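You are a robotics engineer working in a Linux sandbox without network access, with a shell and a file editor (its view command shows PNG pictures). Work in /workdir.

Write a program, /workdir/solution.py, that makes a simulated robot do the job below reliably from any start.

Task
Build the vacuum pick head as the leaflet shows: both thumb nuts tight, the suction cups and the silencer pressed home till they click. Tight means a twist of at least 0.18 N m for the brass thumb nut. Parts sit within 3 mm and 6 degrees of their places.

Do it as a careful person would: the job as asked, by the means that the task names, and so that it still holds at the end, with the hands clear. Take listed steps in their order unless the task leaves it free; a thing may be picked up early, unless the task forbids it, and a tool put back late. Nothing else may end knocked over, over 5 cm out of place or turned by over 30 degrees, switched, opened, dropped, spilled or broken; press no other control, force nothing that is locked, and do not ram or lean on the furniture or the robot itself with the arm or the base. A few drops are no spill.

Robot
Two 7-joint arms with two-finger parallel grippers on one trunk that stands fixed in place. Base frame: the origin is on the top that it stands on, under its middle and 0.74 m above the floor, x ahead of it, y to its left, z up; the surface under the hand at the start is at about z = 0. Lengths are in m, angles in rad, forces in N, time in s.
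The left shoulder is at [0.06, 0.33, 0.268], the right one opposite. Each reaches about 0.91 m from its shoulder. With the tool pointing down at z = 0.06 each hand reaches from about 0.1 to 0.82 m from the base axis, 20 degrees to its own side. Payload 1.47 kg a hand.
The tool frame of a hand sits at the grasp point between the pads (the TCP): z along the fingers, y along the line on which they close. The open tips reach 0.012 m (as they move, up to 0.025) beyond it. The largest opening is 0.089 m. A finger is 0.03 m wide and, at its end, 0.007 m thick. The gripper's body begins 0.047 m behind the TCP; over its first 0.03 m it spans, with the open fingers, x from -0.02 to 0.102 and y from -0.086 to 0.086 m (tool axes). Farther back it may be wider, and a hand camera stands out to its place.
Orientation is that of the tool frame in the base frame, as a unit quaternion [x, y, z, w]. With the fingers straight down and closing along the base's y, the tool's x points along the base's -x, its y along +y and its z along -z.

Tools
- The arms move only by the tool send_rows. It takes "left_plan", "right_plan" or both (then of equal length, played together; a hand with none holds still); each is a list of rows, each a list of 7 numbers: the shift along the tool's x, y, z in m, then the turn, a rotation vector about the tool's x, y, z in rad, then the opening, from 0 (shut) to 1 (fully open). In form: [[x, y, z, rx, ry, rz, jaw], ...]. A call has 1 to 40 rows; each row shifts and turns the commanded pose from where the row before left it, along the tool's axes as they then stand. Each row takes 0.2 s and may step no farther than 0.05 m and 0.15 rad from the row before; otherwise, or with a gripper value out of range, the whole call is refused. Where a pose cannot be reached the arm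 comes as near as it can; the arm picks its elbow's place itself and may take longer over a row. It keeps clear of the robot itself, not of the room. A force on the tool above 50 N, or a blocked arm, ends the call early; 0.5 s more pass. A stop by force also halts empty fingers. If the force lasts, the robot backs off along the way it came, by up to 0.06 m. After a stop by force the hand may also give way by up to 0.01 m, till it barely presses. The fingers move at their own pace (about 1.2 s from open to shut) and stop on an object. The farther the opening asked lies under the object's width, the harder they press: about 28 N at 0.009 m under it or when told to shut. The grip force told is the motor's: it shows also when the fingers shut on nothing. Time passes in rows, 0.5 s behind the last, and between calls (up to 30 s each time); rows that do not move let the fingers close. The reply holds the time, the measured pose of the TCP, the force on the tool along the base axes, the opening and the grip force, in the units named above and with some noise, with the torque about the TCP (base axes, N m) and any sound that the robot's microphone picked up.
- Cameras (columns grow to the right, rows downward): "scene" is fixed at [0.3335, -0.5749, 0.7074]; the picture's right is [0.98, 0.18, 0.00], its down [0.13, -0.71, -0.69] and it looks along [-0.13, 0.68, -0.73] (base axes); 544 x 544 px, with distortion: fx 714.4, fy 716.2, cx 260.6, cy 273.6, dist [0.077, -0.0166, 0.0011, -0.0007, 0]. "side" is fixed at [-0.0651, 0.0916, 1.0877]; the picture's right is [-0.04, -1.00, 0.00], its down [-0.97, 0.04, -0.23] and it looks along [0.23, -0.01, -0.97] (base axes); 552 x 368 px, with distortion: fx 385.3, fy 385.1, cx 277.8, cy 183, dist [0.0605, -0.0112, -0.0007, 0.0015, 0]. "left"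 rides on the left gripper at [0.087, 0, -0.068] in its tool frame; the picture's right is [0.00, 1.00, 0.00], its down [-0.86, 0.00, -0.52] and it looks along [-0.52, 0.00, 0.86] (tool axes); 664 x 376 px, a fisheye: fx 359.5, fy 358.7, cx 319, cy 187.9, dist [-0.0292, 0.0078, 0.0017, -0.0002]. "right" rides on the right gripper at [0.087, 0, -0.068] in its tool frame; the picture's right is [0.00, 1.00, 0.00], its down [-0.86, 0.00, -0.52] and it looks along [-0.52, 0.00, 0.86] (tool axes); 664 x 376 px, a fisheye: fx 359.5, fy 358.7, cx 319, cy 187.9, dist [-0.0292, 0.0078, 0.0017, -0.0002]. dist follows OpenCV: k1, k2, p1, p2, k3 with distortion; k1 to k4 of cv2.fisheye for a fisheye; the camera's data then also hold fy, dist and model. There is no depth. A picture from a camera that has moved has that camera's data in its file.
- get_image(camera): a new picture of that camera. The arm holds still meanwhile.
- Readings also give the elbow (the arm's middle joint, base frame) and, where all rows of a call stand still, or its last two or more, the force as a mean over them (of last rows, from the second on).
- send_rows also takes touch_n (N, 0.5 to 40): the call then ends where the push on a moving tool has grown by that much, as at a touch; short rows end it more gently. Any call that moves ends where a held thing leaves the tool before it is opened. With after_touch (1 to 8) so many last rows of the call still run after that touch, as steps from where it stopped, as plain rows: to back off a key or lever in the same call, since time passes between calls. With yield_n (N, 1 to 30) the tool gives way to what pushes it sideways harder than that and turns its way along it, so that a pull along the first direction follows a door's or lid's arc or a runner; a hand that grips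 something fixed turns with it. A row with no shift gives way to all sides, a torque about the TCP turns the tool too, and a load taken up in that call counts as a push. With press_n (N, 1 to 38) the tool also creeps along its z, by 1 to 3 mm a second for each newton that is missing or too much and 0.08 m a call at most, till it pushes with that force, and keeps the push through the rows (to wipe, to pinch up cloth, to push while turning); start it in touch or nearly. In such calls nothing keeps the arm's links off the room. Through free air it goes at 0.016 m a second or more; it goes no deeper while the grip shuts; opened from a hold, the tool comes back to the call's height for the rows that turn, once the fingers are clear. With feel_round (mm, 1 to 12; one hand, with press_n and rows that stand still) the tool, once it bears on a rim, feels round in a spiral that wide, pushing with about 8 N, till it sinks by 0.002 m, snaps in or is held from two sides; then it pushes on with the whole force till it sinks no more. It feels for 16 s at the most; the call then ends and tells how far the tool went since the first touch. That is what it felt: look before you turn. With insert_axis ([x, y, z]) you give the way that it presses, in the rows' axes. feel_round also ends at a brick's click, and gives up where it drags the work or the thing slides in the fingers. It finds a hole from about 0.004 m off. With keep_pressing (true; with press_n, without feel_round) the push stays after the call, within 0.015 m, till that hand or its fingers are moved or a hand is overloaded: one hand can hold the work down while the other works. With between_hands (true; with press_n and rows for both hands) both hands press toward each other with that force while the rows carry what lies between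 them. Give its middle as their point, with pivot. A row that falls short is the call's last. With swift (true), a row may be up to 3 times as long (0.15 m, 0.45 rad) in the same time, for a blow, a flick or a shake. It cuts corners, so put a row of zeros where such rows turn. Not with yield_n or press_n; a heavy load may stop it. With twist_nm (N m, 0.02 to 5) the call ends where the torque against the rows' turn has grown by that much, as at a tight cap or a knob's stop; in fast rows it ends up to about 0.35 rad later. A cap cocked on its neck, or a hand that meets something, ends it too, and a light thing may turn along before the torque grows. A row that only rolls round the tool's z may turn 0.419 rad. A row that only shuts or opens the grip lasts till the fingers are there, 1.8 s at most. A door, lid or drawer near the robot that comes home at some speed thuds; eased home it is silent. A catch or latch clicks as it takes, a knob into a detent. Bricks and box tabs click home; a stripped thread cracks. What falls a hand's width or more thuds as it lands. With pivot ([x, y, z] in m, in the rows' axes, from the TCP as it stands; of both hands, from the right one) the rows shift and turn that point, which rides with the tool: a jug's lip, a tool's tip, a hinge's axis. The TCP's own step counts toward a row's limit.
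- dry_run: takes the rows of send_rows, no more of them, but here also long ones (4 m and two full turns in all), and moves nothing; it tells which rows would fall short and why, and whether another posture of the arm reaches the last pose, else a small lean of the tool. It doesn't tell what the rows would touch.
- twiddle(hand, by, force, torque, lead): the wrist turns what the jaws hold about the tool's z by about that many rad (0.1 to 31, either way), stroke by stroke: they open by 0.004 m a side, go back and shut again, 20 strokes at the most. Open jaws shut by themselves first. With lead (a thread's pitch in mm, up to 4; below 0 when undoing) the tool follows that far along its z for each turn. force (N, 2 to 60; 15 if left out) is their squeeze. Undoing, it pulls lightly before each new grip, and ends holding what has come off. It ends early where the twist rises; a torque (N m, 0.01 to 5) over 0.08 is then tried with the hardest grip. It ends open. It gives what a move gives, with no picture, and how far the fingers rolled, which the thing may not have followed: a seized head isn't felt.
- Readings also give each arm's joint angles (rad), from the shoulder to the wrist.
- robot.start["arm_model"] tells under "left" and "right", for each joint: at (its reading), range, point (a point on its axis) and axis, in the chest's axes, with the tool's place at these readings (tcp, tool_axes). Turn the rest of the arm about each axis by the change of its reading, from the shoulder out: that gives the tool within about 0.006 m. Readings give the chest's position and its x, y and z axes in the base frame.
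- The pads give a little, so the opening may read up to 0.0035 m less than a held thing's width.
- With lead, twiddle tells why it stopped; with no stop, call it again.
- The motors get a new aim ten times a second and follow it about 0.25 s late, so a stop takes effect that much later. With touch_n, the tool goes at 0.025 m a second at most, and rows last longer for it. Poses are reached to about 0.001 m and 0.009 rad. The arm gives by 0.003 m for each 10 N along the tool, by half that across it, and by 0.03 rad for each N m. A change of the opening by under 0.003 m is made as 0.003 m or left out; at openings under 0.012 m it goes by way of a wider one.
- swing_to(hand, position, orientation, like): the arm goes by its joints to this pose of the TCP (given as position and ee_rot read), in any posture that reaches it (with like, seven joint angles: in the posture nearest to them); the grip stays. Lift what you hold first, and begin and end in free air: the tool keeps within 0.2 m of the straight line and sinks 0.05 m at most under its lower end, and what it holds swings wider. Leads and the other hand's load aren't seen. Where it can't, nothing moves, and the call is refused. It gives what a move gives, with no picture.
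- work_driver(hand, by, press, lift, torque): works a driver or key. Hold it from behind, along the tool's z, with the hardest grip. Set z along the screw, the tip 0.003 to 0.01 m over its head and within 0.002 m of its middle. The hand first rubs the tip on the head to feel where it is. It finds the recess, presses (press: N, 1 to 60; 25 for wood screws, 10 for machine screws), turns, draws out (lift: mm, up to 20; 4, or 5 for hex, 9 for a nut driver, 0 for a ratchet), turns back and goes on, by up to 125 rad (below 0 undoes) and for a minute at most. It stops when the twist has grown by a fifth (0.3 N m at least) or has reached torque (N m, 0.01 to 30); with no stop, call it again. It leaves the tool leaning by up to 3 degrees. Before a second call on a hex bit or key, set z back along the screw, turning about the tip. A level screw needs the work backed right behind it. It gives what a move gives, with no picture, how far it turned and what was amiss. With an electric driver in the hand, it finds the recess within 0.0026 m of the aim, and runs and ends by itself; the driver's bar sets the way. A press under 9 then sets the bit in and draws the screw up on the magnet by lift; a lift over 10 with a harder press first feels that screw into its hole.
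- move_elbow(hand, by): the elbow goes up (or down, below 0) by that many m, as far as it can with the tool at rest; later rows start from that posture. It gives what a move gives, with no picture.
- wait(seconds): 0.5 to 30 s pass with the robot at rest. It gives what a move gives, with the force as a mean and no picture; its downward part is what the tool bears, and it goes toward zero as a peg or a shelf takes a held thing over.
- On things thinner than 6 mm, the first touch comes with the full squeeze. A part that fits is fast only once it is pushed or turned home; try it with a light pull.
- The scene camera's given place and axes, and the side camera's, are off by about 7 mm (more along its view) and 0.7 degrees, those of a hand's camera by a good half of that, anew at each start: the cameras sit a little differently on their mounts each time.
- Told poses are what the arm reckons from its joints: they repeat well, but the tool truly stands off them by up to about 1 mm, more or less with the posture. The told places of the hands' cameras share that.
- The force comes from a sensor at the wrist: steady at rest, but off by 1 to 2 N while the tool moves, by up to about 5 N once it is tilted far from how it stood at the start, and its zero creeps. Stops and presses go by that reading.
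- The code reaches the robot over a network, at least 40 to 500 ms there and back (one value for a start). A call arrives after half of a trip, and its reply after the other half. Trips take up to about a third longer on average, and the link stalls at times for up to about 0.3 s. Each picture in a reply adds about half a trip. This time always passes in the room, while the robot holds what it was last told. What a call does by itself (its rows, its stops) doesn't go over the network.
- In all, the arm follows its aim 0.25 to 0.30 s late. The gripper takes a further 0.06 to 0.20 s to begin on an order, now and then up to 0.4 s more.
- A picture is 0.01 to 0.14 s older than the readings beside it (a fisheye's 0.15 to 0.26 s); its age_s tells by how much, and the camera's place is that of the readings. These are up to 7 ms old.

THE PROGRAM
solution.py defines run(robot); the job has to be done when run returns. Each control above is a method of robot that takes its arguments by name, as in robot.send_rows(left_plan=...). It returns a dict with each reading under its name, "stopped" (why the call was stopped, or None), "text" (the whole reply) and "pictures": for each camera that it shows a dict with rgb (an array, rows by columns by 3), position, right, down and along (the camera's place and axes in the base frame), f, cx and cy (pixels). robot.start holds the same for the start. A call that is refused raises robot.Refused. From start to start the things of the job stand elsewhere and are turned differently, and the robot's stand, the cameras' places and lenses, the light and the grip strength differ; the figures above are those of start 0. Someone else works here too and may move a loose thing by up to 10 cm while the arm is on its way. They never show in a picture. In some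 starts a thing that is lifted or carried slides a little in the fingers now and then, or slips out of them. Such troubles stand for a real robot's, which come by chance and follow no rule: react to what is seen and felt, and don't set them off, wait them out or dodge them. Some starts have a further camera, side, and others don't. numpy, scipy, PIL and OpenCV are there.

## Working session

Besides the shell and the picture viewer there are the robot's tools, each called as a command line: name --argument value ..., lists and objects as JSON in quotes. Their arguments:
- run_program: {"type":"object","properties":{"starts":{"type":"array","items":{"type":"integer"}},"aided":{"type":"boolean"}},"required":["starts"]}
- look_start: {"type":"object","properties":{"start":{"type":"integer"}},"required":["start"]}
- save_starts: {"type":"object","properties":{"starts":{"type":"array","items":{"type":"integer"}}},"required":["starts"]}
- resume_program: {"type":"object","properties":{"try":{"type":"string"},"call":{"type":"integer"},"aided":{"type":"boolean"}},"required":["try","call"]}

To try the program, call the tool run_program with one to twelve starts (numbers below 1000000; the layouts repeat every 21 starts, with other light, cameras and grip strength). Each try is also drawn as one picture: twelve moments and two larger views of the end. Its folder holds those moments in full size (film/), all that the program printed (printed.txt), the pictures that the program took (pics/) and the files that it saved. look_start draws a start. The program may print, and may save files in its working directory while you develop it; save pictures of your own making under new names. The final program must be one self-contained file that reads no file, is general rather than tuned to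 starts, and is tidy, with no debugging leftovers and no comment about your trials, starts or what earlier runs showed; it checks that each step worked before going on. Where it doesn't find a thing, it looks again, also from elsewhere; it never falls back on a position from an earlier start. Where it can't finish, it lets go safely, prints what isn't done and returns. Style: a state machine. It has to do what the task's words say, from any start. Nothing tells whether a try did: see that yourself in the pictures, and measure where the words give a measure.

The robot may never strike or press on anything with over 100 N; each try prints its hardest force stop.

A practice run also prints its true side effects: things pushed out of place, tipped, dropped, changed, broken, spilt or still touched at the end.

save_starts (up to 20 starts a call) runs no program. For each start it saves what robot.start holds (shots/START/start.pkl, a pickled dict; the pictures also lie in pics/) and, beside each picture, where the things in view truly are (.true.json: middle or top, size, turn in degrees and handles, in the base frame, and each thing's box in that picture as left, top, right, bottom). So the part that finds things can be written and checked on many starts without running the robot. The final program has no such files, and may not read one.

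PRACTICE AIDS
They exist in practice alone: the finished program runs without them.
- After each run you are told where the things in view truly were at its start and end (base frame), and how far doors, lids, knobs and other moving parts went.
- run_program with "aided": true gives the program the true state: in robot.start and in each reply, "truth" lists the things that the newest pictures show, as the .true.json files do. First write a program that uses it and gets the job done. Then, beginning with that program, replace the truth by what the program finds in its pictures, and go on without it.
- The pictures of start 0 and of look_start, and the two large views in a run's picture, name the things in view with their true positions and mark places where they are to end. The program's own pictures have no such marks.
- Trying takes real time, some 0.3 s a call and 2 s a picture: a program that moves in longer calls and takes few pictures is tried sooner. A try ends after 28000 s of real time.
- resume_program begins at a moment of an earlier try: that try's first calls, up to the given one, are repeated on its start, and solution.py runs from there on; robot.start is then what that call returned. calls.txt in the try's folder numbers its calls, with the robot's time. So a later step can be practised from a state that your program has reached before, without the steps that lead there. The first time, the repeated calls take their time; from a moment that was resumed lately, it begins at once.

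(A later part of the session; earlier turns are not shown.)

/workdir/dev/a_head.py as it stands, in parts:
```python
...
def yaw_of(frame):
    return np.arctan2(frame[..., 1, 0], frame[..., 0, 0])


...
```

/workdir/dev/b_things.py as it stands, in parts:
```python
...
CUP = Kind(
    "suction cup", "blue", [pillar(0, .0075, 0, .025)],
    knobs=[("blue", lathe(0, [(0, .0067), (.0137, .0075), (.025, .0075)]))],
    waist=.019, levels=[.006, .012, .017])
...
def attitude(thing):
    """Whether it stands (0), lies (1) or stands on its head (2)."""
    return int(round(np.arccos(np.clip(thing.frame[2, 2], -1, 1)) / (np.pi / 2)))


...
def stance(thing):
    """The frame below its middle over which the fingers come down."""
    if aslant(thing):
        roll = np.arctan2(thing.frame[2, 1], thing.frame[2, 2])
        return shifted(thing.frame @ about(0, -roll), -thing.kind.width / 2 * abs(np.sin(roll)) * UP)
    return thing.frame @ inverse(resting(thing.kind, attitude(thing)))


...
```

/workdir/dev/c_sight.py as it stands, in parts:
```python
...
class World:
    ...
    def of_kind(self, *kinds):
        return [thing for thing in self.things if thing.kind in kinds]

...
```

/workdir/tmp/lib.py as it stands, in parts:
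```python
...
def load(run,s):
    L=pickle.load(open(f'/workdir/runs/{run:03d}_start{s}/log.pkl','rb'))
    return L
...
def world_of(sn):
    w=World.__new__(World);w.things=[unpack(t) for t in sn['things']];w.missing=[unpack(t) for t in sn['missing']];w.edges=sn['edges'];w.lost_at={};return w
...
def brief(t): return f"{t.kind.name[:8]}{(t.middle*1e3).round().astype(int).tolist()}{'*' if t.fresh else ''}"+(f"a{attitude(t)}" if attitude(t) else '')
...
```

```bash
cd /workdir && cat dev/f_job.py
```

```text
# ----------------------------------------------------------------- the job

SURVEY_STOPS = [(64, 0.014), (11, 0.03), (-42, 0.06), (-95, WIDEST)]  # headings, and openings for calibrating
LEAD, TIGHT = 0.00125, 0.3  # of the studs' thread, and the twist given to the nuts
PUSH = {CUP: 24, SILENCER: 26}
WEIGHT = {MANIFOLD: 6.6, PLATE: 2.4}
RUBS = rad([90, 0, 45, 135, 90])  # the ways in which a flat part that hangs is rubbed, from the manifold's length
MOST_TROUBLES, MOST_STEPS = 14, 160  # for each seat


class State(enum.Enum):
    SURVEY = enum.auto()    # look over the whole table and calibrate the hand cameras
    CHOOSE = enum.auto()    # decide on the next errand
    SEARCH = enum.auto()    # look elsewhere for a part that is missing
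    INSPECT = enum.auto()   # look from a new side at things for which no errand is found
    APPROACH = enum.auto()  # hover over the errand's part and look at it
    DRAG = enum.auto()      # draw a part that cannot be gripped out of its tight place
    GRASP = enum.auto()
    CARRY = enum.auto()     # bring the part over its target and look at both
    SET_DOWN = enum.auto()
    LAY_IN = enum.auto()    # a flat part
    INSERT = enum.auto()    # a round part
    PRESS = enum.auto()
    SCREW = enum.auto()
    RELEASE = enum.auto()   # let go, back off and see whether the part stays
    RECOVER = enum.auto()
    FINISH = enum.auto()
    END = enum.auto()


class Job:
    """The state machine. One arm works at a time; the other one is parked."""

    def __init__(self, robot):
        self.arms = {hand: Arm(robot, hand) for hand in HANDS}
        self.arm = self.arms["right"]
        self.world = self.planner = self.errand = self.view = None
        self.todo = list(SEATS)
        self.holding = self.retaken = False
        self.way_out = []  # poses that lead the hand from its work back into free air
        self.leads = {}    # for each missing kind, the places that have yet to be looked at
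        self.troubles = self.steps = self.tries = 0

    def run(self):
        state = State.SURVEY
        while state is not State.END:
            self.steps += 1
            if self.troubles > MOST_TROUBLES or self.steps > MOST_STEPS:
                state = State.FINISH
            try:
                state = getattr(self, state.name.lower())()
            except Exception as trouble:
                print(f"{state.name}: {trouble}")
                self.troubles += 1
                state = State.END if state is State.FINISH else State.RECOVER
        print("Not done: " + ", ".join(seat.name for seat in self.todo) if self.todo else "The pick head is built.")

    # What the states share.

    @property
    def manifold(self):
        return next(iter(self.world.of_kind(MANIFOLD)), None)

    def snapshot(self, arm):
        """A picture with the pose, the opening and the parts of the robot that go with it."""
        picture, other = arm.picture(), self.arms[OTHER[arm.hand]]
        own = arm_at(arm.hand, arm.joints)[1][BEAD_LINK < 3]
        return picture, arm.tool, arm.opening, np.vstack([FIXED_BEADS, arm_beads(other.hand, other.joints), own])

    def look(self):
        arm, errand = self.arm, self.errand
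        self.view = View(*self.snapshot(arm), arm.mount, arm.tint)
        if self.holding:
            errand.thing.frame = arm.tool @ errand.hold
            found = fit_held(self.view, errand.thing)
            errand.thing.fresh = found.quality > 0.5
            if errand.thing.fresh and distance(found.frame, errand.thing.frame) > 0.0018 * errand.thing.kind.round:
                errand.thing.frame, errand.hold = found.frame, inverse(arm.tool) @ found.frame
        seat = next(iter(self.todo), None)
        self.world.look(self.view, [errand.thing] if self.holding else [], seat)
        fitted = self.manifold.fitted if self.manifold else {}
        if seat in fitted and not seat.kind.round and seat.is_home(fitted[seat]):
            self.tick_off(seat)

    def travel(self, hand, tool, goal=None):
        """Bring a hand to a pose; if it doesn't get there, the goal that this was for takes the blame."""
        if hand != self.arm.hand:
            self.travel(self.arm.hand, parked(self.arm.hand))
            self.arm = self.planner.arm = self.arms[hand]
        load = place_beads(self.errand.hold, self.errand.thing.beads()) if self.holding else NO_LOAD
        try:
            self.arm.travel(self.planner.space(hand, self.world.things), tool, load)
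        except Trouble as trouble:
            self.check_grip()
            self.blame(tool if goal is None else goal, trouble)
        self.check_grip()

    def descend(self, way, goal):
        """Go down to a goal by some poses, if the arm can; the same poses will lead it out again."""
        if not self.arm.reaches([*way, goal]):
            self.blame(goal, "the arm cannot go all the way down")
        self.way_out = way[::-1]
        self.arm.move(*way)

    def back_off(self):
        way, self.way_out = [tool for tool in self.way_out if tool[2, 3] > self.arm.aim[2, 3] + 0.001], []
        if way:
            self.arm.move(*way)

    def blame(self, tool, why):
        """Give up on a tool pose, so that the planner prefers others."""
        self.planner.failures.append((self.arm.hand, tool))
        raise Trouble(why)

    def check_grip(self):
        if self.holding and not self.arm.grips(self.errand.thing.kind):
            raise Trouble(f"the {self.errand.thing.kind.name} is not in the fingers")

    def short_of(self, height):
        """How far the held part's underside is above a height."""
        return self.arm.tool[2, 3] - self.errand.place[2, 3] + self.errand.seat.home - height

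    def come_to_entry(self, goal):
        """Bring the held part just above its seat, unless it has been taken up there."""
        seat, place = self.errand.seat, self.errand.place
        if not self.retaken:
            entry = withdrawn(place, seat.entry - seat.home + 0.007 + 0.005 * (not seat.kind.round), 0)
            self.descend([withdrawn(place), withdrawn(place, RISE, 0), entry], goal)
        self.way_out = [withdrawn(place, RISE, 0), withdrawn(place)]
        self.check_grip()

    def check_entry(self):
        seat = self.errand.seat
        self.check_grip()
        if self.short_of(max(seat.entry - 0.003, seat.sunk + 0.003)) > 0:
            self.tries += 1
            self.blame(self.errand.place, f"the {seat.kind.name} does not find its way in")

    def tick_off(self, seat):
        self.todo.remove(seat)
        self.manifold.fitted[seat] = seat.place
        self.troubles = self.steps = 0
        self.planner.failures, self.planner.tried = [], []

    def lacking(self):
        """The kinds of which fewer are known than the job still needs, the most urgent first."""
        fitted = self.manifold.fitted if self.manifold else {}
        needed = [MANIFOLD] + [seat.kind for seat in self.todo if seat not in fitted]
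        return [kind for kind in dict.fromkeys(needed) if len(self.world.of_kind(kind)) < needed.count(kind)]

    # The states. Each returns the next one.

    def survey(self):
        for arm in self.arms.values():
            arm.move(shifted(arm.aim, max(HIGH - arm.aim[2, 3], 0.001) * UP))
        self.arm, other = sorted(self.arms.values(), key=lambda arm: arm.joints[0])
        views = []
        for arm, idle, stops in ((other, self.arm, SURVEY_STOPS), (self.arm, other, SURVEY_STOPS[::-1])):
            idle.travel(Space(idle.hand, [], arm.joints), parked(idle.hand))
            shots = []
            for heading, opening in stops:
                tool = around_base(arm.hand, 0.33, rad(heading + 7 * self.troubles), HIGH, rad(12))
                arm.travel(Space(arm.hand, [], idle.joints), tool)
                arm.grip(opening)
                shots.append(self.snapshot(arm))
            arm.tint = table_colour([shot[0] for shot in shots])
            seen = [View(*shot, MOUNT, arm.tint) for shot in shots]
            arm.mount = calibrate(seen)
            for view in seen:
                view.aim(arm.mount)
            views += seen
        self.world = World(views)
        self.planner = Planner(self.world, self.arm)
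        return State.CHOOSE

    def choose(self):
        if not self.todo:
            return State.FINISH
        self.leads = {kind: self.leads.get(kind) for kind in self.lacking()}
        if any(leads != [] for leads in self.leads.values()):
            return State.SEARCH
        seat, manifold = self.todo[0], self.manifold
        if not manifold or not (seat in manifold.fitted or self.world.of_kind(seat.kind)):
            print(f"No {seat.kind.name if manifold else MANIFOLD.name} is to be found.")
            return State.FINISH
        self.planner.daring = min(0.0005 * self.troubles, 0.004)
        errand = self.planner.next_errand(manifold, self.todo)
        if not errand:
            return State.INSPECT
        self.errand = errand
        hover = withdrawn(self.errand.pick)
        if not (self.view and self.errand.hand == self.arm.hand and alike(hover, self.view.tool)):
            return State.APPROACH
        if not self.errand.thing.fresh:
            if self.errand.thing in self.world.of_kind(NUT, CUP, SILENCER) and self.troubles % 2:
                self.world.lose(self.errand.thing)
            self.blame(self.errand.pick, f"the {self.errand.thing.kind.name} does not show clearly")
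        return State.DRAG if self.errand.hold is None else State.GRASP

    def search(self):
        kind = next(kind for kind, leads in self.leads.items() if leads != [])
        leads = self.leads[kind] = self.leads[kind] or self.planner.leads(kind)
        while leads:
            point, far = leads[0]
            vantage = self.planner.vantage(point, far)
            leads[:] = [(other, span) for other, span in leads if span != far or np.linalg.norm(other - point) > 0.05]
            if vantage:
                self.travel(*vantage)
                self.arm.grip(WIDEST)
                self.look()
                points = np.array([point] + [other for other, _ in leads])
                shown = self.view.shows(points, Solids.of(self.world.of_kind(*FLAT_KINDS)))[1:]
                leads[:] = [(other, span) for (other, span), seen in zip(leads, shown)
                            if not seen or np.linalg.norm(other - self.view.eye) > span + 0.16]
                break
        return State.CHOOSE

    def inspect(self):
        seat = self.todo[0]
        things = self.world.of_kind(seat.kind) + [self.manifold] + self.planner.neighbours(self.manifold)
        del self.planner.failures[:len(self.planner.failures) // 3]
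        vantage = self.planner.vantage(things[self.troubles % len(things)].middle, 0.14)
        if vantage:
            self.planner.failures.append(vantage)
            self.travel(*vantage)
            self.arm.grip(WIDEST)
        raise Trouble(f"no way is found to bring a {seat.kind.name} to its seat")

    def approach(self):
        self.travel(self.errand.hand, withdrawn(self.errand.pick), self.errand.pick)
        self.arm.grip(self.errand.opening)
        self.look()
        return State.CHOOSE

    def drag(self):
        arm, errand = self.arm, self.errand
        way = errand.target[:3, 3] - errand.thing.frame[:3, 3]
        lowest = errand.pick[2, 3] - lowest_corner(errand.pick, 0.0) + 0.001
        self.planner.failures.append((arm.hand, errand.pick))
        arm.grip(0)
        self.descend([withdrawn(errand.pick), withdrawn(errand.pick, 0.015, 0)], errand.pick)
        for _ in range(5):
            arm.lower(lowest, 6)
            arm.feel(shifted(arm.aim, way / 5), 15)
        errand.thing.frame = errand.target
        self.way_out = [withdrawn(arm.aim, RISE, 0), withdrawn(errand.pick)]
        self.back_off()
        arm.grip(errand.opening)
        self.look()
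        return State.CHOOSE

    def grasp(self):
        arm, errand = self.arm, self.errand
        pick, kind = errand.pick, errand.thing.kind
        arm.grip(errand.opening)
        self.descend([withdrawn(pick), withdrawn(pick, 0), withdrawn(pick, 0, BACK / 2)], pick)
        if arm.feel(pick, 4) and distance(arm.tool, pick) > 0.002:
            self.blame(pick, f"the fingers met something above the {kind.name}")
        arm.grip(0)
        if not arm.grips(kind):
            self.blame(pick, f"the fingers shut on {arm.opening:.4f} m instead of the {kind.name}")
        errand.hold = shifted(errand.hold, carry(inverse(arm.tool), pick[:3, 3]) * [1, 0, 1])
        self.holding, self.retaken = True, errand.thing not in self.world.things
        self.tries, arm.clicked = 0, False
        if self.retaken:
            height = self.manifold.fitted.pop(errand.seat)[2, 3]
            errand.target = shifted(arm.aim @ errand.hold, (errand.seat.home - height) * UP)
            return State.INSERT if kind.round else State.LAY_IN
        self.world.things.remove(errand.thing)
        clear = shifted(pick, escape(errand.thing))
        self.way_out = [withdrawn(pick, SKIM, 0), withdrawn(clear, SKIM, 0)] if distance(pick, clear) else []
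        self.way_out += [withdrawn(clear, RISE if pick[2, 3] > 0.05 else LIFT, 0), withdrawn(clear)]
        self.back_off()
        self.check_grip()
        return State.CARRY

    def carry(self):
        self.tries, self.retaken = self.tries + 1, False
        if self.tries > 4 and self.errand.seat:
            self.errand = self.planner.renewed(replace(self.errand, seat=None, target=None), self.manifold)
        planned = self.errand.place
        self.travel(self.errand.hand, self.planner.lookout(self.errand), planned)
        self.look()
        self.errand = errand = self.planner.renewed(self.errand, self.manifold)
        if not alike(errand.place, planned):
            return State.CARRY
        if not errand.seat:
            return State.SET_DOWN
        if not self.manifold.fresh:
            self.blame(planned, "the manifold does not show clearly")
        if errand.thing.kind.round:
            return State.INSERT
        if not errand.thing.fresh:
            self.tries += 2
            raise Trouble(f"the {errand.thing.kind.name} does not show in the fingers as it should")
        return State.LAY_IN

    def set_down(self):
        arm, place = self.arm, self.errand.place
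        self.descend([withdrawn(place), withdrawn(place, LIFT, 0)], place)
        self.check_grip()
        if arm.feel(shifted(place, -0.003 * UP), 3, 0.003) and arm.tool[2, 3] > place[2, 3] + 0.002:
            arm.bear(3 + WEIGHT.get(self.errand.thing.kind, 0), leash=arm.tool[2, 3] - place[2, 3])
        if arm.tool[2, 3] > place[2, 3] + 0.008:
            self.errand.target = None
            self.blame(place, f"the {self.errand.thing.kind.name} met something above the table")
        return State.RELEASE

    def lay_in(self):
        arm, seat, place = self.arm, self.errand.seat, self.errand.place
        sunk = shifted(place, 0 if self.retaken else (seat.sunk - seat.home) * UP)
        sunk = above(sunk, seat.kind.width, MANIFOLD.top + 0.0005)
        self.come_to_entry(sunk)
        for turn in RUBS:
            if not arm.lower(sunk[2, 3], 7):
                break
            self.check_grip()
            arm.rub(self.manifold.frame[:3, :3] @ about(2, turn)[:3, 0] * 0.003)
        else:
            self.check_entry()
        return State.RELEASE

    def insert(self):
        arm, seat, place = self.arm, self.errand.seat, self.errand.place
        sunk = shifted(place, (seat.sunk - seat.home) * UP)
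        self.come_to_entry(sunk)
        if self.short_of(seat.sunk) > 0:
            arm.feel(shifted(sunk, -0.002 * UP), 3, 0.002)
        if self.short_of(seat.sunk) > 0.002:
            arm.bear(8)
            if self.short_of(seat.sunk) > 0.003:
                arm.feel_round(PUSH.get(seat.kind, 8))
            arm.bear(0)
        self.check_entry()
        if self.short_of(seat.sunk) > 0.003:
            return State.RELEASE
        return State.SCREW if seat.kind is NUT else State.PRESS

    def press(self):
        arm, seat = self.arm, self.errand.seat
        for more in (0, 9):
            if not arm.clicked:
                arm.bear(PUSH[seat.kind] + more)
        arm.bear(0)
        if self.retaken and not arm.clicked:
            if not arm.bear(-4, leash=0.003):
                self.blame(self.errand.place, f"the {seat.kind.name} does not click and comes off")
            arm.bear(0)
        if arm.clicked or self.retaken:
            self.tick_off(seat)
        return State.RELEASE

    def screw(self):
        arm, errand, seat = self.arm, self.errand, self.errand.seat
        first, last = self.planner.stroke(arm, errand.opening)
        free_turn = 2 * np.pi * self.short_of(seat.home) / LEAD
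        lowest, turned = errand.place[2, 3], 0.0
        self.holding, self.way_out = False, [withdrawn(errand.place)]
        self.manifold.fitted[seat] = lifted(seat.sunk, seat.x)
        while turned < free_turn + 20:
            start, angle = arm.wrist, last - arm.wrist
            lead = np.clip(2 * np.pi * (arm.aim[2, 3] - lowest) / max(angle, 0.1), 0, LEAD)
            stopped = angle > 0.1 and arm.roll(angle, 0.4 if turned + angle < free_turn - 3 else 0.2, lead, twist_nm=0.12)
            turned += arm.wrist - start
            for _ in range(10 * stopped):
                if arm.torque[2] > TIGHT or arm.wrist > last + 0.1:
                    break
                arm.roll(0.05, 0.025)
            if stopped and arm.torque[2] > 0.8 * TIGHT:
                self.tick_off(seat)
                return State.RELEASE
            arm.grip(NUT.width + 0.009)
            arm.roll(first - arm.wrist, 0.41)
            arm.grip(0)
            if not arm.grips(NUT):
                break
        raise Trouble("the thumb nut does not draw tight")

    def release(self):
        arm, errand = self.arm, self.errand
        thing, seat = errand.thing, errand.seat
        self.holding, self.way_out = False, [withdrawn(arm.aim, 0), withdrawn(arm.aim)]
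        if not seat:
            thing.frame = stance(replace(thing, frame=errand.target)) if aslant(thing) else errand.target
            self.world.things.append(thing)
            self.planner.tried.append(thing.middle)
        elif seat in self.todo:
            self.manifold.fitted[seat] = lifted(max(self.short_of(0), seat.home + 0.004), seat.x)
        arm.grip(errand.opening)
        self.back_off()
        self.look()
        if seat in self.todo:
            raise Trouble(f"the {seat.kind.name} is not home")
        return State.CHOOSE

    def recover(self):
        arm = self.arm
        arm.call("wait", seconds=0.5)
        if not self.planner:
            return State.SURVEY
        if self.holding and not arm.grips(self.errand.thing.kind):
            self.holding = False
            self.errand.thing.frame = arm.tool @ self.errand.hold
            self.world.lose(self.errand.thing)
        if not self.holding and arm.width == 0:
            arm.grip(max(self.errand.opening, arm.opening + 0.007))
        self.back_off()
        if self.holding:
            self.errand = self.planner.renewed(self.errand, self.manifold)
            return State.CARRY
        self.look()
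        return State.CHOOSE

    def finish(self):
        arm = self.arm
        if self.holding:
            start = arm.aim
            arm.feel(shifted(start, -min(start[2, 3], 0.15) * UP), 3)
            self.holding, self.way_out = False, [withdrawn(arm.aim, 0), withdrawn(arm.aim)]
        if arm.width == 0:
            arm.grip(arm.opening + 0.01)
        self.back_off()
        if self.planner:
            self.travel(arm.hand, parked(arm.hand))
        return State.END


def run(robot):
    Job(robot).run()
```

```bash
cd /workdir && cat dev/e_arms.py dev/x_drop.py tmp/lib.py tmp/t60.py
```

```text
# ------------------------------------------------------------ driving an arm

GIVE = np.array([0.00012, 0.00012, 0.00035])  # a little less than the arm yields to each newton


class Arm:
    """One arm: the pose and opening it was last told, and its newest readings."""

    def __init__(self, robot, hand):
        self.robot, self.hand, self.clicked = robot, hand, False
        self.note(robot.start)
        self.aim, self.width, self.free_force = self.tool, self.opening, self.force
        self.mount, self.tint = MOUNT, None

    def note(self, reply):
        def read(name):
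            return np.array(reply[f"{self.hand}_{name}"], float)
        self.tool = pose(read("position"), Rotation.from_quat(read("ee_rot")).as_rotvec())
        self.joints, self.opening = read("joint angles"), float(read("opening"))
        self.wrist = SIDE[self.hand] * self.joints[6]  # grows as the tool turns about its z
        self.force, self.torque = read("force"), read("wrist_torque")
        self.clicked |= "snap" in str(reply.get("heard"))

    @property
    def load(self):
        """How hard it pushes down."""
        return self.force[2] - self.free_force[2]

    def call(self, control, **arguments):
        """Use a control and take its readings; tells whether it was stopped."""
        reply = getattr(self.robot, control)(**arguments)
        self.note(reply)
        if reply["stopped"]:
            self.aim = self.tool
        return bool(reply["stopped"])

    def plan(self, rows):
        jaw = min(self.width / WIDEST, 1.0)
        return {f"{self.hand}_plan": [[*map(float, row), jaw] for row in rows]}

    def send(self, rows, **options):
        return self.call("send_rows", **self.plan(rows), **options)

    def rows(self, way, step):
        """Rows that lead in straight lines through some poses."""
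        rows = []
        for start, end in zip([self.aim, *way], way):
            change = inverse(start) @ end
            shift, turn = change[:3, 3], turn_of(change)
            count = int(max(1, np.ceil(np.linalg.norm(shift) / step), np.ceil(np.linalg.norm(turn) / 0.14)))
            rows += [np.r_[carry(pose(turn=-turn * n / count), shift), turn] / count for n in range(count)]
        return rows

    def reaches(self, way):
        reply = self.robot.dry_run(**self.plan(self.rows(way, 0.03)))
        return "every row is in reach" in reply["text"]

    def go(self, *way, step):
        """Move through some poses; tells whether it was stopped."""
        rows, self.aim = self.rows(way, step), way[-1]
        return self.send(rows)

    def move(self, *way):
        """Move through free air."""
        if self.go(*way, step=0.03) or distance(self.tool, self.aim) > 0.008:
            self.aim = self.tool
            raise Trouble("a move was cut short")
        self.free_force = self.force

    def feel(self, goal, force, step=0.004):
        """Move toward a pose till the push grows by a force; tells whether it did."""
        rows, self.aim = self.rows([goal], step), goal
        return self.send(rows, touch_n=force)

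    def swing(self, joints, tool=None, halvings=4):
        """Go by the joints to a posture; if that is refused, in two halves, and the last bit by rows."""
        tool = arm_at(self.hand, joints)[0] if tool is None else tool
        try:
            if self.call("swing_to", hand=self.hand, position=tool[:3, 3].tolist(), like=joints.tolist(),
                         orientation=Rotation.from_matrix(tool[:3, :3]).as_quat().tolist()):
                raise Trouble("a swing was stopped")
            self.aim = tool
        except self.robot.Refused:
            if np.abs(joints - self.joints).max() > 0.3 and halvings:
                self.swing((self.joints + joints) / 2, halvings=halvings - 1)
                self.swing(joints, tool, halvings - 1)
            elif np.abs(joints - self.joints).max() < 0.4 and self.reaches([tool]):
                self.move(tool)
            else:
                raise Trouble("a swing was refused") from None

    def travel(self, space, tool, load=NO_LOAD):
        *stops, end = space.route(self.joints, tool, self.opening, load)
        for joints in stops:
            self.swing(joints)
        self.swing(end, tool)

    def bear(self, push, leash=0.03):
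        """Push straight down with a force, or pull, and give way to all side forces.

        It ends at a click, or where the tool has gone as far as the leash; tells whether the force was reached.
        """
        start, clicked = self.tool, self.clicked
        for _ in range(14):
            excess = self.force - self.free_force - push * UP
            if np.all(np.abs(excess) < np.array([3, 3, 1]) * (1 + 0.03 * push)):
                return True
            if self.clicked != clicked or distance(self.tool, start) > leash:
                break
            step = GIVE * excess
            if self.go(shifted(self.aim, step * min(0.004 / np.linalg.norm(step), 1)), step=0.0021):
                break
        return False

    def lower(self, height, push):
        """Go straight down to a height, pushing with no more than a force; tells whether something bears."""
        if self.tool[2, 3] > height + 0.003 and self.load < 1.5:
            self.feel(shifted(self.aim, (height - self.tool[2, 3]) * UP), 3, 0.002)
        for _ in range(16):
            way = self.tool[2, 3] - height
            if way < 0.0005 or self.load > push - 1:
                break
            self.go(shifted(self.aim, -min(way, GIVE[2] * (push - self.load)) * UP), step=0.0021)
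        return self.load > 2.5

    def rub(self, way):
        """Slide to and fro by a shift."""
        self.go(shifted(self.aim, way), shifted(self.aim, -way), self.aim, step=0.001)

    def feel_round(self, push):
        """Feel round for the way in, pushing straight down, and ease off again."""
        self.send([np.zeros(6)] * 5, press_n=push, feel_round=4, insert_axis=(-self.aim[2, :3]).tolist())
        self.bear(0)
        self.aim = self.tool

    def roll(self, angle, step, lead=0.0, **options):
        """Turn about the fingers' axis, following a thread's lead; tells whether it was stopped."""
        count = int(abs(angle) / step) + 1
        row = np.array([0, 0, lead / (2 * np.pi), 0, 0, 1]) * angle / count
        self.aim = self.aim @ pose(row[:3] * count, row[3:] * count)
        return self.send([row] * count, **options)

    def grips(self, kind):
        return self.width == 0 and abs(self.opening - kind.width) < 0.004

    def grip(self, width):
        if abs(width - self.width) > 0.001:
            self.width = width
            self.send([np.zeros(6)])

    def picture(self):
        self.call("wait", seconds=0.5)
        return self.robot.get_image(camera=self.hand)["pictures"][self.hand]


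class Job(Job):
    n=0;res={}
    combos=[(.05,.15),(.02,.15),(.05,.075),(.02,.075),(.02,.11),(.05,.11)]
    def survey(job):
        job.todo=SEATS[5:10];s=super().survey();p=job.planner
        def nxt(m,seats):
            for t in sorted(job.world.of_kind(CUP),key=lambda t:np.linalg.norm(t.middle-[.4,-.3,0])):
                e=p.put_aside(t,m.frame)
                if e: return e
        p.next_errand=nxt;job.lacking=lambda:[] if len(job.world.of_kind(CUP))>1 else [CUP]
        return s
    def carry(job):
        e=job.errand
        if e.thing.kind is not CUP or attitude(e.thing):
            job.steps+=8;return super().carry()
        v,h=job.combos[job.n%len(job.combos)];job.n+=1;job.troubles=job.steps=0;job.planner.failures=[];job.planner.tried=[]
        T=tool_at((.45,-.22,.15),0,np.arcsin(e.pick[2,0]));job.travel(e.hand,T);a=job.arm
        a.move(shifted(T,(h-.15)*UP));k=int(.1/v)+1
        row=np.r_[T[:3,:3].T@[0,v,0],0,0,0];rows=[[*map(float,row),0.]]*k+[[*map(float,row),.5]]*3
        a.call('send_rows',**{a.hand+'_plan':rows});a.aim=a.tool;a.width=.5*WIDEST;job.holding=False
        drop=np.array([.45,-.22+v*k,0]);old=[t.middle for t in job.world.of_kind(CUP)];found=None
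        for p in (drop,drop+[-.1,.2,0],drop+[0,-.2,0]):
            try: job.travel(e.hand,tool_at(p+[0,0,.3],0,.1));a.grip(WIDEST);job.look()
            except Trouble: continue
            new=[t.middle for t in job.world.of_kind(CUP) if all(np.linalg.norm(o-t.middle)>.012 for o in old)]
            if new: found=min(new,key=lambda c:np.linalg.norm(c-drop));break
        print((v*5,h),None if found is None else (1e3*(found-drop)[:2]).round(),end='; ')
        return State.FINISH if job.n>=18 else State.CHOOSE
import pickle,sys,time,glob,os
sys.path.insert(0,'/workdir/tmp');from mont import mont
exec(''.join(open(f).read() for f in sorted(glob.glob('/workdir/dev/[a-f]_*.py'))))
def tool_read(d,h): return pose(d[h+'_position'],Rotation.from_quat(d[h+'_ee_rot']).as_rotvec())
def rbeads(d,h):
    o=OTHER[h];T,b=arm_at(o,d[o+'_joint angles']);own=arm_at(h,d[h+'_joint angles'])[1][BEAD_LINK<3]
    return np.vstack([POST_BEADS,base_beads('left'),base_beads('right'),b,own,place_beads(T,BODY_BEADS)])
def view_of(l,mounts=None,cols=None):
    h=l['cam'];d=l['read'];v=View(l['pic'],tool_read(d,h),d[h+'_opening'],rbeads(d,h),MOUNT if mounts is None else mounts[h],cols[h] if cols else table_colour([l['pic']]));v.hand=h;v.raw=l['pic']['rgb'];return v
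def survey_log(s): return pickle.load(open(glob.glob(f'/workdir/runs/0[01][09]_start{s}/log.pkl')[0],'rb'))
def colours_of(L): return {h:table_colour([l['pic'] for l in L if l['cam']==h]) for h in HANDS if any(l['cam']==h for l in L)}
PAL={'table':(0,90,0),'blue':(255,80,0),'gold':(0,220,255),'red':(0,0,255),'pale':(255,255,255),'dark':(120,0,120)}
def classes(v):
    im=np.full(v.raw.shape,60,np.uint8)
    for c in PAL: im[v.masks[c]>0]=PAL[c]
    im[np.isfinite(v.cover)]//=2
    return im
def draw(v,members,im=None,K=1,col=(255,0,255)):
    if im is None: im=cv2.resize(v.raw[...,::-1],None,fx=K,fy=K,interpolation=cv2.INTER_CUBIC)
    for kind,F in members:
        p,n,c=v.outline(kind,F);ok=v.shows(p,Solids([]))
        for u in v.project(p[ok]) if ok.any() else []: cv2.circle(im,tuple(np.round((u+.5)*K-.5).astype(int)),K//2,col,-1)
    return im
NAMES={'vacuum manifold':MANIFOLD,'sintered filter':FILTER,'hard gasket':GASKET,'cup plate':PLATE,'brass thumb nut':NUT,'suction cup':CUP,'plug-in silencer':SILENCER,'peg board':BOARD,'plate rest':REST,'pick head leaflet':EASEL}
def truth_of(L):
    T={}
    for l in L:
        for t in l['truth'] or []:
            if t['name'] in NAMES: T[(t['name'],tuple(np.round(t['centre'][:2],2)))]=t
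    return list(T.values())
def compare(things,T,tol=.004):
    out=[];left=list(things);errs=[]
    for t in T:
        k=NAMES[t['name']];c=np.array(t['centre'])
        mid=lambda x:carry(x.frame,(0,0,t['size'][2]/2 if not k.round else k.top/2))
        cand=[x for x in left if x.kind is k and np.linalg.norm(mid(x)-c)<.03]
        if not cand: out.append(f"MISS {k.name}{c.tolist()}");continue
        x=min(cand,key=lambda x:np.linalg.norm(mid(x)-c));left.remove(x);e=mid(x)-c;errs.append((k,e))
        per=360 if k in(MANIFOLD,EASEL) else 180
        dy=0 if k.round else (np.degrees(yaw_of(x.frame))-t['yaw']+per/2)%per-per/2
        dt=np.degrees(np.arccos(np.clip(x.frame[2,2],-1,1)))-t['tilt']
        if np.linalg.norm(e)>tol or abs(dy)>2 or abs(dt)>5: out.append(f"{k.name} e{(e*1e3).round().astype(int).tolist()} y{dy:.0f} t{dt:.0f}/{t['tilt']}")
    out+=[f"EXTRA {x.kind.name}{x.middle.round(3).tolist()}" for x in left]
    return out,errs
KINDS={k.name:k for k in NAMES.values()}
def load(run,s):
    L=pickle.load(open(f'/workdir/runs/{run:03d}_start{s}/log.pkl','rb'))
    return L
def dec(l):
    if 'rgb' not in l['pic']: l['pic']['rgb']=cv2.imdecode(l['pic']['png'],1)
    return l
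def unpack(t): return Thing(KINDS[t['kind']],t['frame'].copy(),t['seen_from'],t['fresh'],{SEATS[i]:lifted(z,SEATS[i].x) if np.ndim(z)==0 else z for i,z in t['fitted'].items()})
def world_of(sn):
    w=World.__new__(World);w.things=[unpack(t) for t in sn['things']];w.missing=[unpack(t) for t in sn['missing']];w.edges=sn['edges'];w.lost_at={};return w
def first_snap(L): return next(l['before'] for l in L if l['before'])
def view_at(L,i):
    sn=L[i]['before'] or first_snap(L);return view_of(dec(L[i]),sn['mounts'],sn['tints'])
def shown(L,i,which='after',K=1,crop=None):
    v=view_at(L,i);sn=L[i].get(which) or L[i]['before'] or first_snap(L);w=world_of(sn)
    im=draw(v,[m for t in w.things if not t.fresh for m in t.placed()],K=K,col=(255,0,255))
    im=draw(v,[m for t in w.things if t.fresh for m in t.placed()],im,K=K,col=(255,255,0))
    if sn['held']: im=draw(v,unpack(sn['held']).placed(),im,K=K,col=(0,255,255))
    if crop: im=im[crop[1]*K:crop[3]*K,crop[0]*K:crop[2]*K]
    im=np.ascontiguousarray(im);cv2.putText(im,str(i),(3,14),0,.5,(255,255,255),1);return im
def sheet(ims,cols=2,out='/workdir/tmp/m.png'):
    h=max(i.shape[0] for i in ims);w=max(i.shape[1] for i in ims);rows=-(-len(ims)//cols)
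    o=np.zeros((rows*h,cols*w,3),np.uint8)
    for n,i in enumerate(ims): o[n//cols*h:n//cols*h+i.shape[0],n%cols*w:n%cols*w+i.shape[1]]=i
    cv2.imwrite(out,o)
def brief(t): return f"{t.kind.name[:8]}{(t.middle*1e3).round().astype(int).tolist()}{'*' if t.fresh else ''}"+(f"a{attitude(t)}" if attitude(t) else '')
class FA: pass
def planner_at(L,i,which='after'):
    l=L[i];w=world_of(l[which]);a=FA();a.hand=l['cam'];a.joints=np.array(l['read'][a.hand+'_joint angles']);a.tool=tool_read(l['read'],a.hand)
    p=Planner(w,a);return p,w,a
def parts_gap(space,q,opening,load=NO_LOAD):
    tools,links=arm_at(space.hand,q);out={}
    o=OTHER[space.hand];ob=arm_beads(o,posture(o,parked(o))[0])
    mine={'fing':place_beads(tools,finger_beads(opening)),'body':place_beads(tools,BODY_BEADS),**{f'L{n}':links[:,BEAD_LINK==n] for n in range(2,7)}}
    if len(load): mine['load']=place_beads(tools,load)
    theirs={'post':POST_BEADS[None],'other':ob[None],**{f'own{n}':links[:,BEAD_LINK==n] for n in range(0,4)}}
    for a,A in mine.items():
        for b,B in theirs.items():
            if a[0]=='L' and b[:3]=='own' and int(a[1])-int(b[3])<3: continue
            d=np.linalg.norm(A[:,:,None,:3]-B[:,None,:,:3],axis=-1)-A[:,:,None,3]-B[:,None,:,3]
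            d=d.min(axis=(1,2));out[a+'/'+b]=(round(1e3*d.min()),int(d.argmin()))
    return dict(sorted(out.items(),key=lambda x:x[1])[:4])
from lib import *
for a in sys.argv[1:]:
    run,s,i=a.split(':');L=load(int(run),s);i=int(i);p,w,arm=planner_at(L,i);sn=L[i]['after']
    m=w.of_kind(MANIFOLD)[0];todo=SEATS[len(SEATS)-sn['todo']:];t0=time.time();e=p.next_errand(m,todo)
    print(a,L[i]['read']['clock'],sn['held'] and 'HELD',[brief(t)+f' roll {np.degrees(np.arcsin(t.frame[2,1])):.0f}' for t in w.of_kind(GASKET,PLATE)],e and (e.hand,e.thing.kind.name,e.seat and e.seat.name,e.hold is None,round(e.cost,1),e.target[:3,3].round(3)),round(time.time()-t0,1))
```

```bash
cd /workdir/tmp && export OMP_NUM_THREADS=1 && cat > t68.py <<'EOF'
from lib import *
L=load(26,32)
print(len(L))
for i in range(10,len(L)):
    sn=L[i]['after']
    if not sn: continue
    w=world_of(sn)
    print(i,L[i]['read']['clock'],L[i]['cam'],'HELD' if sn['held'] else '',[brief(t)+(f' yaw{np.degrees(yaw_of(stance(t))):.0f}' if attitude(t) else '') for t in w.of_kind(CUP) if attitude(t)])
    if i>30: break
EOF
python t68.py; sed -n 1,284p ../dev/b_things.py
```

```text
35
10 104.8 left  ['suction [462, -12, 8]*a1 yaw80']
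11 118.6 left HELD []
12 128.1 left  ['suction [460, -20, 8]*a1 yaw-177']
13 140.2 left HELD []
14 149.7 left  ['suction [461, -60, 8]*a1 yaw-178']
15 161.8 left HELD []
16 171.5 left  ['suction [501, -40, 8]*a1 yaw-178']
17 185.7 left HELD []
18 195.7 left  ['suction [502, -80, 8]*a1 yaw-178']
19 207.5 left HELD []
20 217.4 left  ['suction [461, -101, 8]*a1 yaw177']
21 229.6 left HELD []
22 239.1 left  ['suction [421, -99, 8]*a1 yaw-180']
23 251.2 left HELD []
24 260.7 left  ['suction [441, -140, 8]*a1 yaw177']
25 272.9 left HELD []
26 282.5 left  ['suction [420, -59, 8]*a1 yaw-157']
27 294.2 left HELD []
28 303.7 left  ['suction [420, -20, 8]*a1 yaw-145']
29 315.6 left HELD []
30 325.3 left  ['suction [380, -21, 7]*a1 yaw-139']
31 337.2 left HELD []


# ------------------------------------------------------------------ things
# A thing's frame lies in the middle of its underside, with x along its length.

STUDS, MIDDLE, PORT = (-0.1215, 0.0725), -0.0245, 0.1215
BARBS = (-0.05, -0.025, 0.0, 0.025, 0.05)


def block(x, y, half_x, half_y, low, high, corner=0.0):
    """A box with round corners: its pose, and its half sizes with the corners' radius."""
    return pose((x, y, (low + high) / 2)), (half_x, half_y, (high - low) / 2, corner)


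def pillar(x, radius, low, high):
    return block(x, 0, radius, radius, low, high, radius)


def circle(x, radius, z, count=24):
    turns = (np.arange(count) + 0.5) * 2 * np.pi / count
    return np.c_[x + radius * np.sin(turns), radius * np.cos(turns), np.full(count, z)]


def lathe(x, profile):
    """Points on a turned shape, from pairs of height and radius."""
    return np.vstack([circle(x, radius, z) for z, radius in profile])


@dataclass
class Rim:
    """Edges across which a colour's channel falls; where a side shows, they lie lower by sink."""
    colour: str
    points: np.ndarray
    along: np.ndarray
    outward: np.ndarray
    sink: float = 0.0
    side: float = 0.0  # 1 if it shows only from above, -1 if only from below


def border(colour, frame, half_x, half_y, hole=False, sink=0.0):
    """The rim of a rectangle that lies in a frame's xy plane."""
    rows = []
    for axis, length, offset in ((0, half_x, half_y), (1, half_y, half_x)):
        along, outward = np.eye(3)[axis], np.eye(3)[1 - axis]
        steps = np.linspace(-1, 1, int(np.clip(length / 0.004, 5, 26))) * (length - 0.002)
        rows += [(step * along + side * offset * outward, along, side * outward)
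                 for side in (1, -1) for step in steps]
    points, along, outward = np.swapaxes(rows, 0, 1) @ frame[:3, :3].T
    return Rim(colour, points + frame[:3, 3], along, -outward if hole else outward, sink)


def bore(colour, x, radius, z, side=1):
    outward = circle(0, 1.0, 0.0, 12)
    return Rim(colour, outward * radius + [x, 0, z], np.cross(UP, outward), -outward, side=side)


def patches(colour, *boxes):
    """Rectangles (x, y, half sizes) of one colour with bare table round them, as seen from above."""
    return [(paint, x, y, half_x + grow, half_y + grow)
            for paint, grow in (("table", 0.013), (None, 0.004), (colour, -0.001))
            for x, y, half_x, half_y in boxes]


@dataclass(eq=False)
class Kind:
    name: str
    colour: str
    solids: list
    rims: list = ()     # edges to match in pictures
    knobs: list = ()    # colours and point clouds whose outlines are matched
    face: list = ()     # coloured rectangles to search for; round parts have none
    waist: float = 0.0  # height on which the pads are centred
    levels: list = ()   # heights to which the finger tips may come down, the best first

    def __post_init__(self):
        self.round = not self.face
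        for frame, size in self.solids[:1]:
            self.half_length, self.width, self.top = size[0], 2 * size[1], frame[2, 3] + size[2]


def lifted(z, x=0.0):
    return pose((x, 0, z))


MANIFOLD = Kind(
    "manifold", "dark",
    [block(0, 0, .137, .024, 0, .024)] + [pillar(x, .004, .024, .048) for x in STUDS],
    rims=[border("dark", lifted(.024), .1372, .024, sink=.024), bore("blue", PORT, .004, .024)],
    knobs=[("blue", circle(PORT, .0072, .024))],
    face=patches("dark", (0, 0, .137, .024)) + [("blue", PORT, 0, .005, .005)], waist=.016, levels=[.006])
BARE_POCKET = Kind("pocket", "dark", [], rims=[border("pale", lifted(.024, MIDDLE), .062, .012, hole=True)])
BARE_STUDS = Kind("studs", "pale", [],
                  knobs=[("pale", lathe(x, [(.036, .0038), (.047, .0038), (.048, .003)])) for x in STUDS])
FILTER = Kind(
    "filter", "pale", [block(0, 0, .061, .011, 0, .013)],
    rims=[border("pale", lifted(.0125), .0607, .0107)],
    face=patches("pale", (0, 0, .061, .011)), waist=.011, levels=[.004])
GASKET = Kind(
    "gasket", "red", [block(0, 0, .113, .024, 0, .004)],
    rims=[border("pale", lifted(.004), .113, .024), border("pale", lifted(.004), .064, .0125, hole=True),
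          bore("pale", -.097, .0045, .004), bore("pale", .097, .0045, .004)],
    face=patches("red", (0, 0, .113, .024)) + [(None, 0, 0, .066, .015)], waist=.002, levels=[-.007, -.001])
PLATE = Kind(
    "cup plate", "pale", [block(0, 0, .113, .024, 0, .008)] + [pillar(x, .005, .008, .02) for x in BARBS],
    rims=[border("pale", lifted(.008), .113, .024),
          bore("pale", -.097, .0045, .008), bore("pale", .097, .0045, .008)],
    knobs=[("gold", np.vstack([circle(0, .006, z, 6)[:, [1, 0, 2]] + [x, 0, 0] for z in (.008, .012)]
                              + [circle(x, .0023, .02, 12)])) for x in BARBS],
    face=patches("pale", (0, 0, .113, .024)) + [("gold", x, 0, .004, .004) for x in BARBS],
    waist=.005, levels=[-.003, .001])
NUT = Kind(
    "thumb nut", "gold", [pillar(0, .014, 0, .016)],
    rims=[bore("pale", 0, .004, .016), bore("pale", 0, .004, 0, side=-1)],
    knobs=[("gold", lathe(0, [(.005, .0138), (.016, .0138)]))], waist=.012, levels=[.003, .008])
CUP = Kind(
    "suction cup", "blue", [pillar(0, .0075, 0, .025)],
    knobs=[("blue", lathe(0, [(0, .0067), (.0137, .0075), (.025, .0075)]))],
    waist=.019, levels=[.006, .012, .017])
SILENCER = Kind(
    "silencer", "gold", [pillar(0, .0076, .008, .039), pillar(0, .004, 0, .008)],
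    knobs=[("gold", lathe(0, [(.0125, .0074), (.038, .0074), (.039, .0064)]))],
    waist=.03, levels=[.017, .026])
BOARD = Kind(
    "peg board", "pale", [block(0, 0, .135, .025, 0, .016), block(0, 0, .11, .002, .016, .021)],
    rims=[border("pale", lifted(.016), .135, .025)], face=patches("pale", (0, 0, .135, .025)))
REST = Kind(
    "plate rest", "pale",
    [block(x, 0, .005, .08, 0, .014) for x in (-.078, .078)] + [block(0, 0, .073, .007, 0, .006)],
    rims=[border("pale", lifted(.014, x), .005, .08) for x in (-.078, .078)]
    + [border("pale", lifted(.006), .073, .007)],
    face=patches("pale", (-.078, 0, .005, .08), (.078, 0, .005, .08), (0, 0, .073, .007)))
SHEET = pose((0, -.018, .133), (rad(59.5), 0, 0))
EASEL = Kind(
    "leaflet", "pale", [block(0, 0, .21, .0965, 0, .004), (SHEET @ lifted(-.05), (.21, .154, .05, 0))],
    rims=[border("pale", SHEET, .21, .153)],
    face=[("table", 0, -.1, .235, .025), (None, 0, 0, .214, .1), ("pale", 0, -.07, .21, .025)])
WALL = Kind("wall", "pale", [block(0, 0, .01, 1.5, 0, .38)])
COLUMN = Kind("arm's base", "pale", [pillar(0, .077, .037, .095), pillar(0, .066, .095, .17)])
POST = Kind("post", "dark", [pillar(0, .05, 0, .05), block(-.003, 0, .077, .03, .082, .109, .008)])
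FLAT_KINDS = (EASEL, GASKET, MANIFOLD, PLATE, BOARD, FILTER, REST)
PARTS = (MANIFOLD, FILTER, GASKET, PLATE, NUT, CUP, SILENCER)


@dataclass(eq=False)
class Seat:
    """A part's place along the manifold, and the heights of its underside on the way there."""
    name: str
    kind: Kind
    x: float
    entry: float  # where it meets the manifold if it is off centre
    sunk: float   # how deep the hand brings it before it is let go, pressed or turned
    home: float

    @property
    def place(self):
        return lifted(self.home, self.x)

    def is_home(self, place):
        """Whether a flat part that has this place on the manifold lies all the way down, at both ends."""
        return abs(place[2, 3] - self.home) + abs(place[2, 0]) * 0.86 * self.kind.half_length < 0.0048


SEATS = ([Seat("filter in its pocket", FILTER, MIDDLE, .024, .0205, .0145),
          Seat("gasket over the studs", GASKET, MIDDLE, .048, .032, .024),
          Seat("cup plate over the studs", PLATE, MIDDLE, .048, .032, .028)]
         + [Seat(f"thumb nut {n + 1} tight", NUT, x, .048, .0434, .036) for n, x in enumerate(STUDS)]
         + [Seat(f"suction cup {n + 1} clicked home", CUP, MIDDLE + x, .048, .0402, .0402)
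            for n, x in enumerate(BARBS)]
         + [Seat("silencer clicked home", SILENCER, PORT, .024, .017, .016)])


@dataclass(eq=False)
class Thing:
    kind: Kind
    frame: np.ndarray
    seen_from: float = 1.0                       # distance of the best look at it
    fresh: bool = False                          # whether the newest picture placed it
    fitted: dict = field(default_factory=dict)   # seats that are taken, with each part's place

    def members(self):
        """Its own kind and those of the parts on it, each with its place in the thing's frame."""
        return [(self.kind, np.eye(4))] + [(seat.kind, place) for seat, place in self.fitted.items()]

    def features(self):
        """The members whose edges show in pictures."""
        kinds = {seat.kind for seat in self.fitted}
        bare = [kind for kind, cover in ((BARE_POCKET, FILTER), (BARE_STUDS, GASKET))
                if self.kind is MANIFOLD and cover not in kinds]
        own, *parts = self.members()
        return ([own] + [(kind, np.eye(4)) for kind in bare]
                + [(kind, place) for kind, place in parts if PLATE not in kinds or kind not in (FILTER, GASKET)])

    def placed(self):
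        return [(kind, self.frame @ place) for kind, place in self.members()]

    @property
    def middle(self):
        return carry(self.frame, (0, 0, self.kind.top / 2))

    def beads(self):
        """Spheres along its solids' edges, in its own frame."""
        out = []
        for kind, place in self.members():
            for frame, (half_x, half_y, half_z, corner) in kind.solids:
                radius = min(half_y, half_z)
                counts = np.ceil((np.array([half_x, half_y, half_z]) - radius) / max(radius, 0.006)) + 1
                spans = [np.linspace(radius - half, half - radius, int(min(count, 12)))
                         for half, count in zip((half_x, half_y, half_z), counts)]
                points = np.array(list(itertools.product(*spans)))
                points = points[np.hypot(*points[:, :2].T) <= (corner or 1)]
                out.append(np.c_[carry(place @ frame, points), np.full(len(points), radius)])
        return np.vstack(out)


def resting(kind, quarters):
    """A part's frame over the point below its middle, tipped by so many quarter turns."""
    tipped = about(1, quarters * np.pi / 2)
    return lifted(np.abs(tipped[2, :3]) @ (kind.width, 0, kind.top) / 2) @ tipped @ lifted(-kind.top / 2)


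def attitude(thing):
    """Whether it stands (0), lies (1) or stands on its head (2)."""
    return int(round(np.arccos(np.clip(thing.frame[2, 2], -1, 1)) / (np.pi / 2)))


def aslant(thing, by=rad(8)):
    """Whether a flat thing leans on something with one of its long edges."""
    return not thing.kind.round and abs(thing.frame[2, 1]) > np.sin(by)


def stance(thing):
    """The frame below its middle over which the fingers come down."""
    if aslant(thing):
        roll = np.arctan2(thing.frame[2, 1], thing.frame[2, 2])
        return shifted(thing.frame @ about(0, -roll), -thing.kind.width / 2 * abs(np.sin(roll)) * UP)
    return thing.frame @ inverse(resting(thing.kind, attitude(thing)))


class Solids:
    """The bodies of some things, for distances and lines of sight."""
    FACES = unit(np.array([[1, 0, 0], [0, 1, 0], [0, 0, 1], [1, 1, 0], [1, -1, 0]], float))

    def __init__(self, members):
        self.solids = [(inverse(frame @ place), np.array(size))
                       for kind, frame in members for place, size in kind.solids]

    @classmethod
    def of(cls, things):
        return cls([member for thing in things for member in thing.placed()])

    def __add__(self, other):
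        both = Solids([])
        both.solids = self.solids + other.solids
        return both

    def distance(self, points, enough=0.08):
        """Distance of points from the nearest body, negative inside, and at most enough."""
        spread = points.reshape(-1, 3)
        out = np.full(len(spread), enough)
        for into, size in self.solids:
            centre = -into[:3, :3].T @ into[:3, 3]
            span = np.abs(into[:3, :3].T) @ size[:3] + enough
            near = np.flatnonzero(np.abs(spread[:, 1] - centre[1]) < span[1])
            near = near[np.all(np.abs(spread[near] - centre) < span, axis=1)]
            x, y, z = (np.abs(carry(into, spread[near])) - size[:3] + size[3] * np.array([1, 1, 0])).T
            side = np.hypot(np.maximum(x, 0), np.maximum(y, 0)) + np.minimum(np.maximum(x, y), 0) - size[3]
            gap = np.hypot(np.maximum(side, 0), np.maximum(z, 0)) + np.minimum(np.maximum(side, z), 0)
            out[near] = np.minimum(out[near], gap)
        return out.reshape(points.shape[:-1])

    def depth(self, eye, rays):
        """How far rays from an eye run till they meet a body."""
        spread = rays.reshape(-1, 3)
        out = np.full(len(spread), np.inf)
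        for into, size in self.solids:
            start = carry(into, eye)
            near = np.flatnonzero((spread @ (start @ into[:3, :3])) ** 2 > start @ start - size[:3] @ size[:3])
            if len(near):
                half = np.r_[size[:3], [(size[0] + size[1] - 2 * size[3]) / np.sqrt(2) + size[3]] * 2]
                start, slope = self.FACES @ start, spread[near] @ (self.FACES @ into[:3, :3]).T + 1e-9
                one, other = (-half - start) / slope, (half - start) / slope
                enter, leave = np.minimum(one, other).max(-1), np.maximum(one, other).min(-1)
                out[near] = np.minimum(out[near], np.where((enter < leave) & (enter > 0), enter, np.inf))
        return out.reshape(rays.shape[:-1])
```

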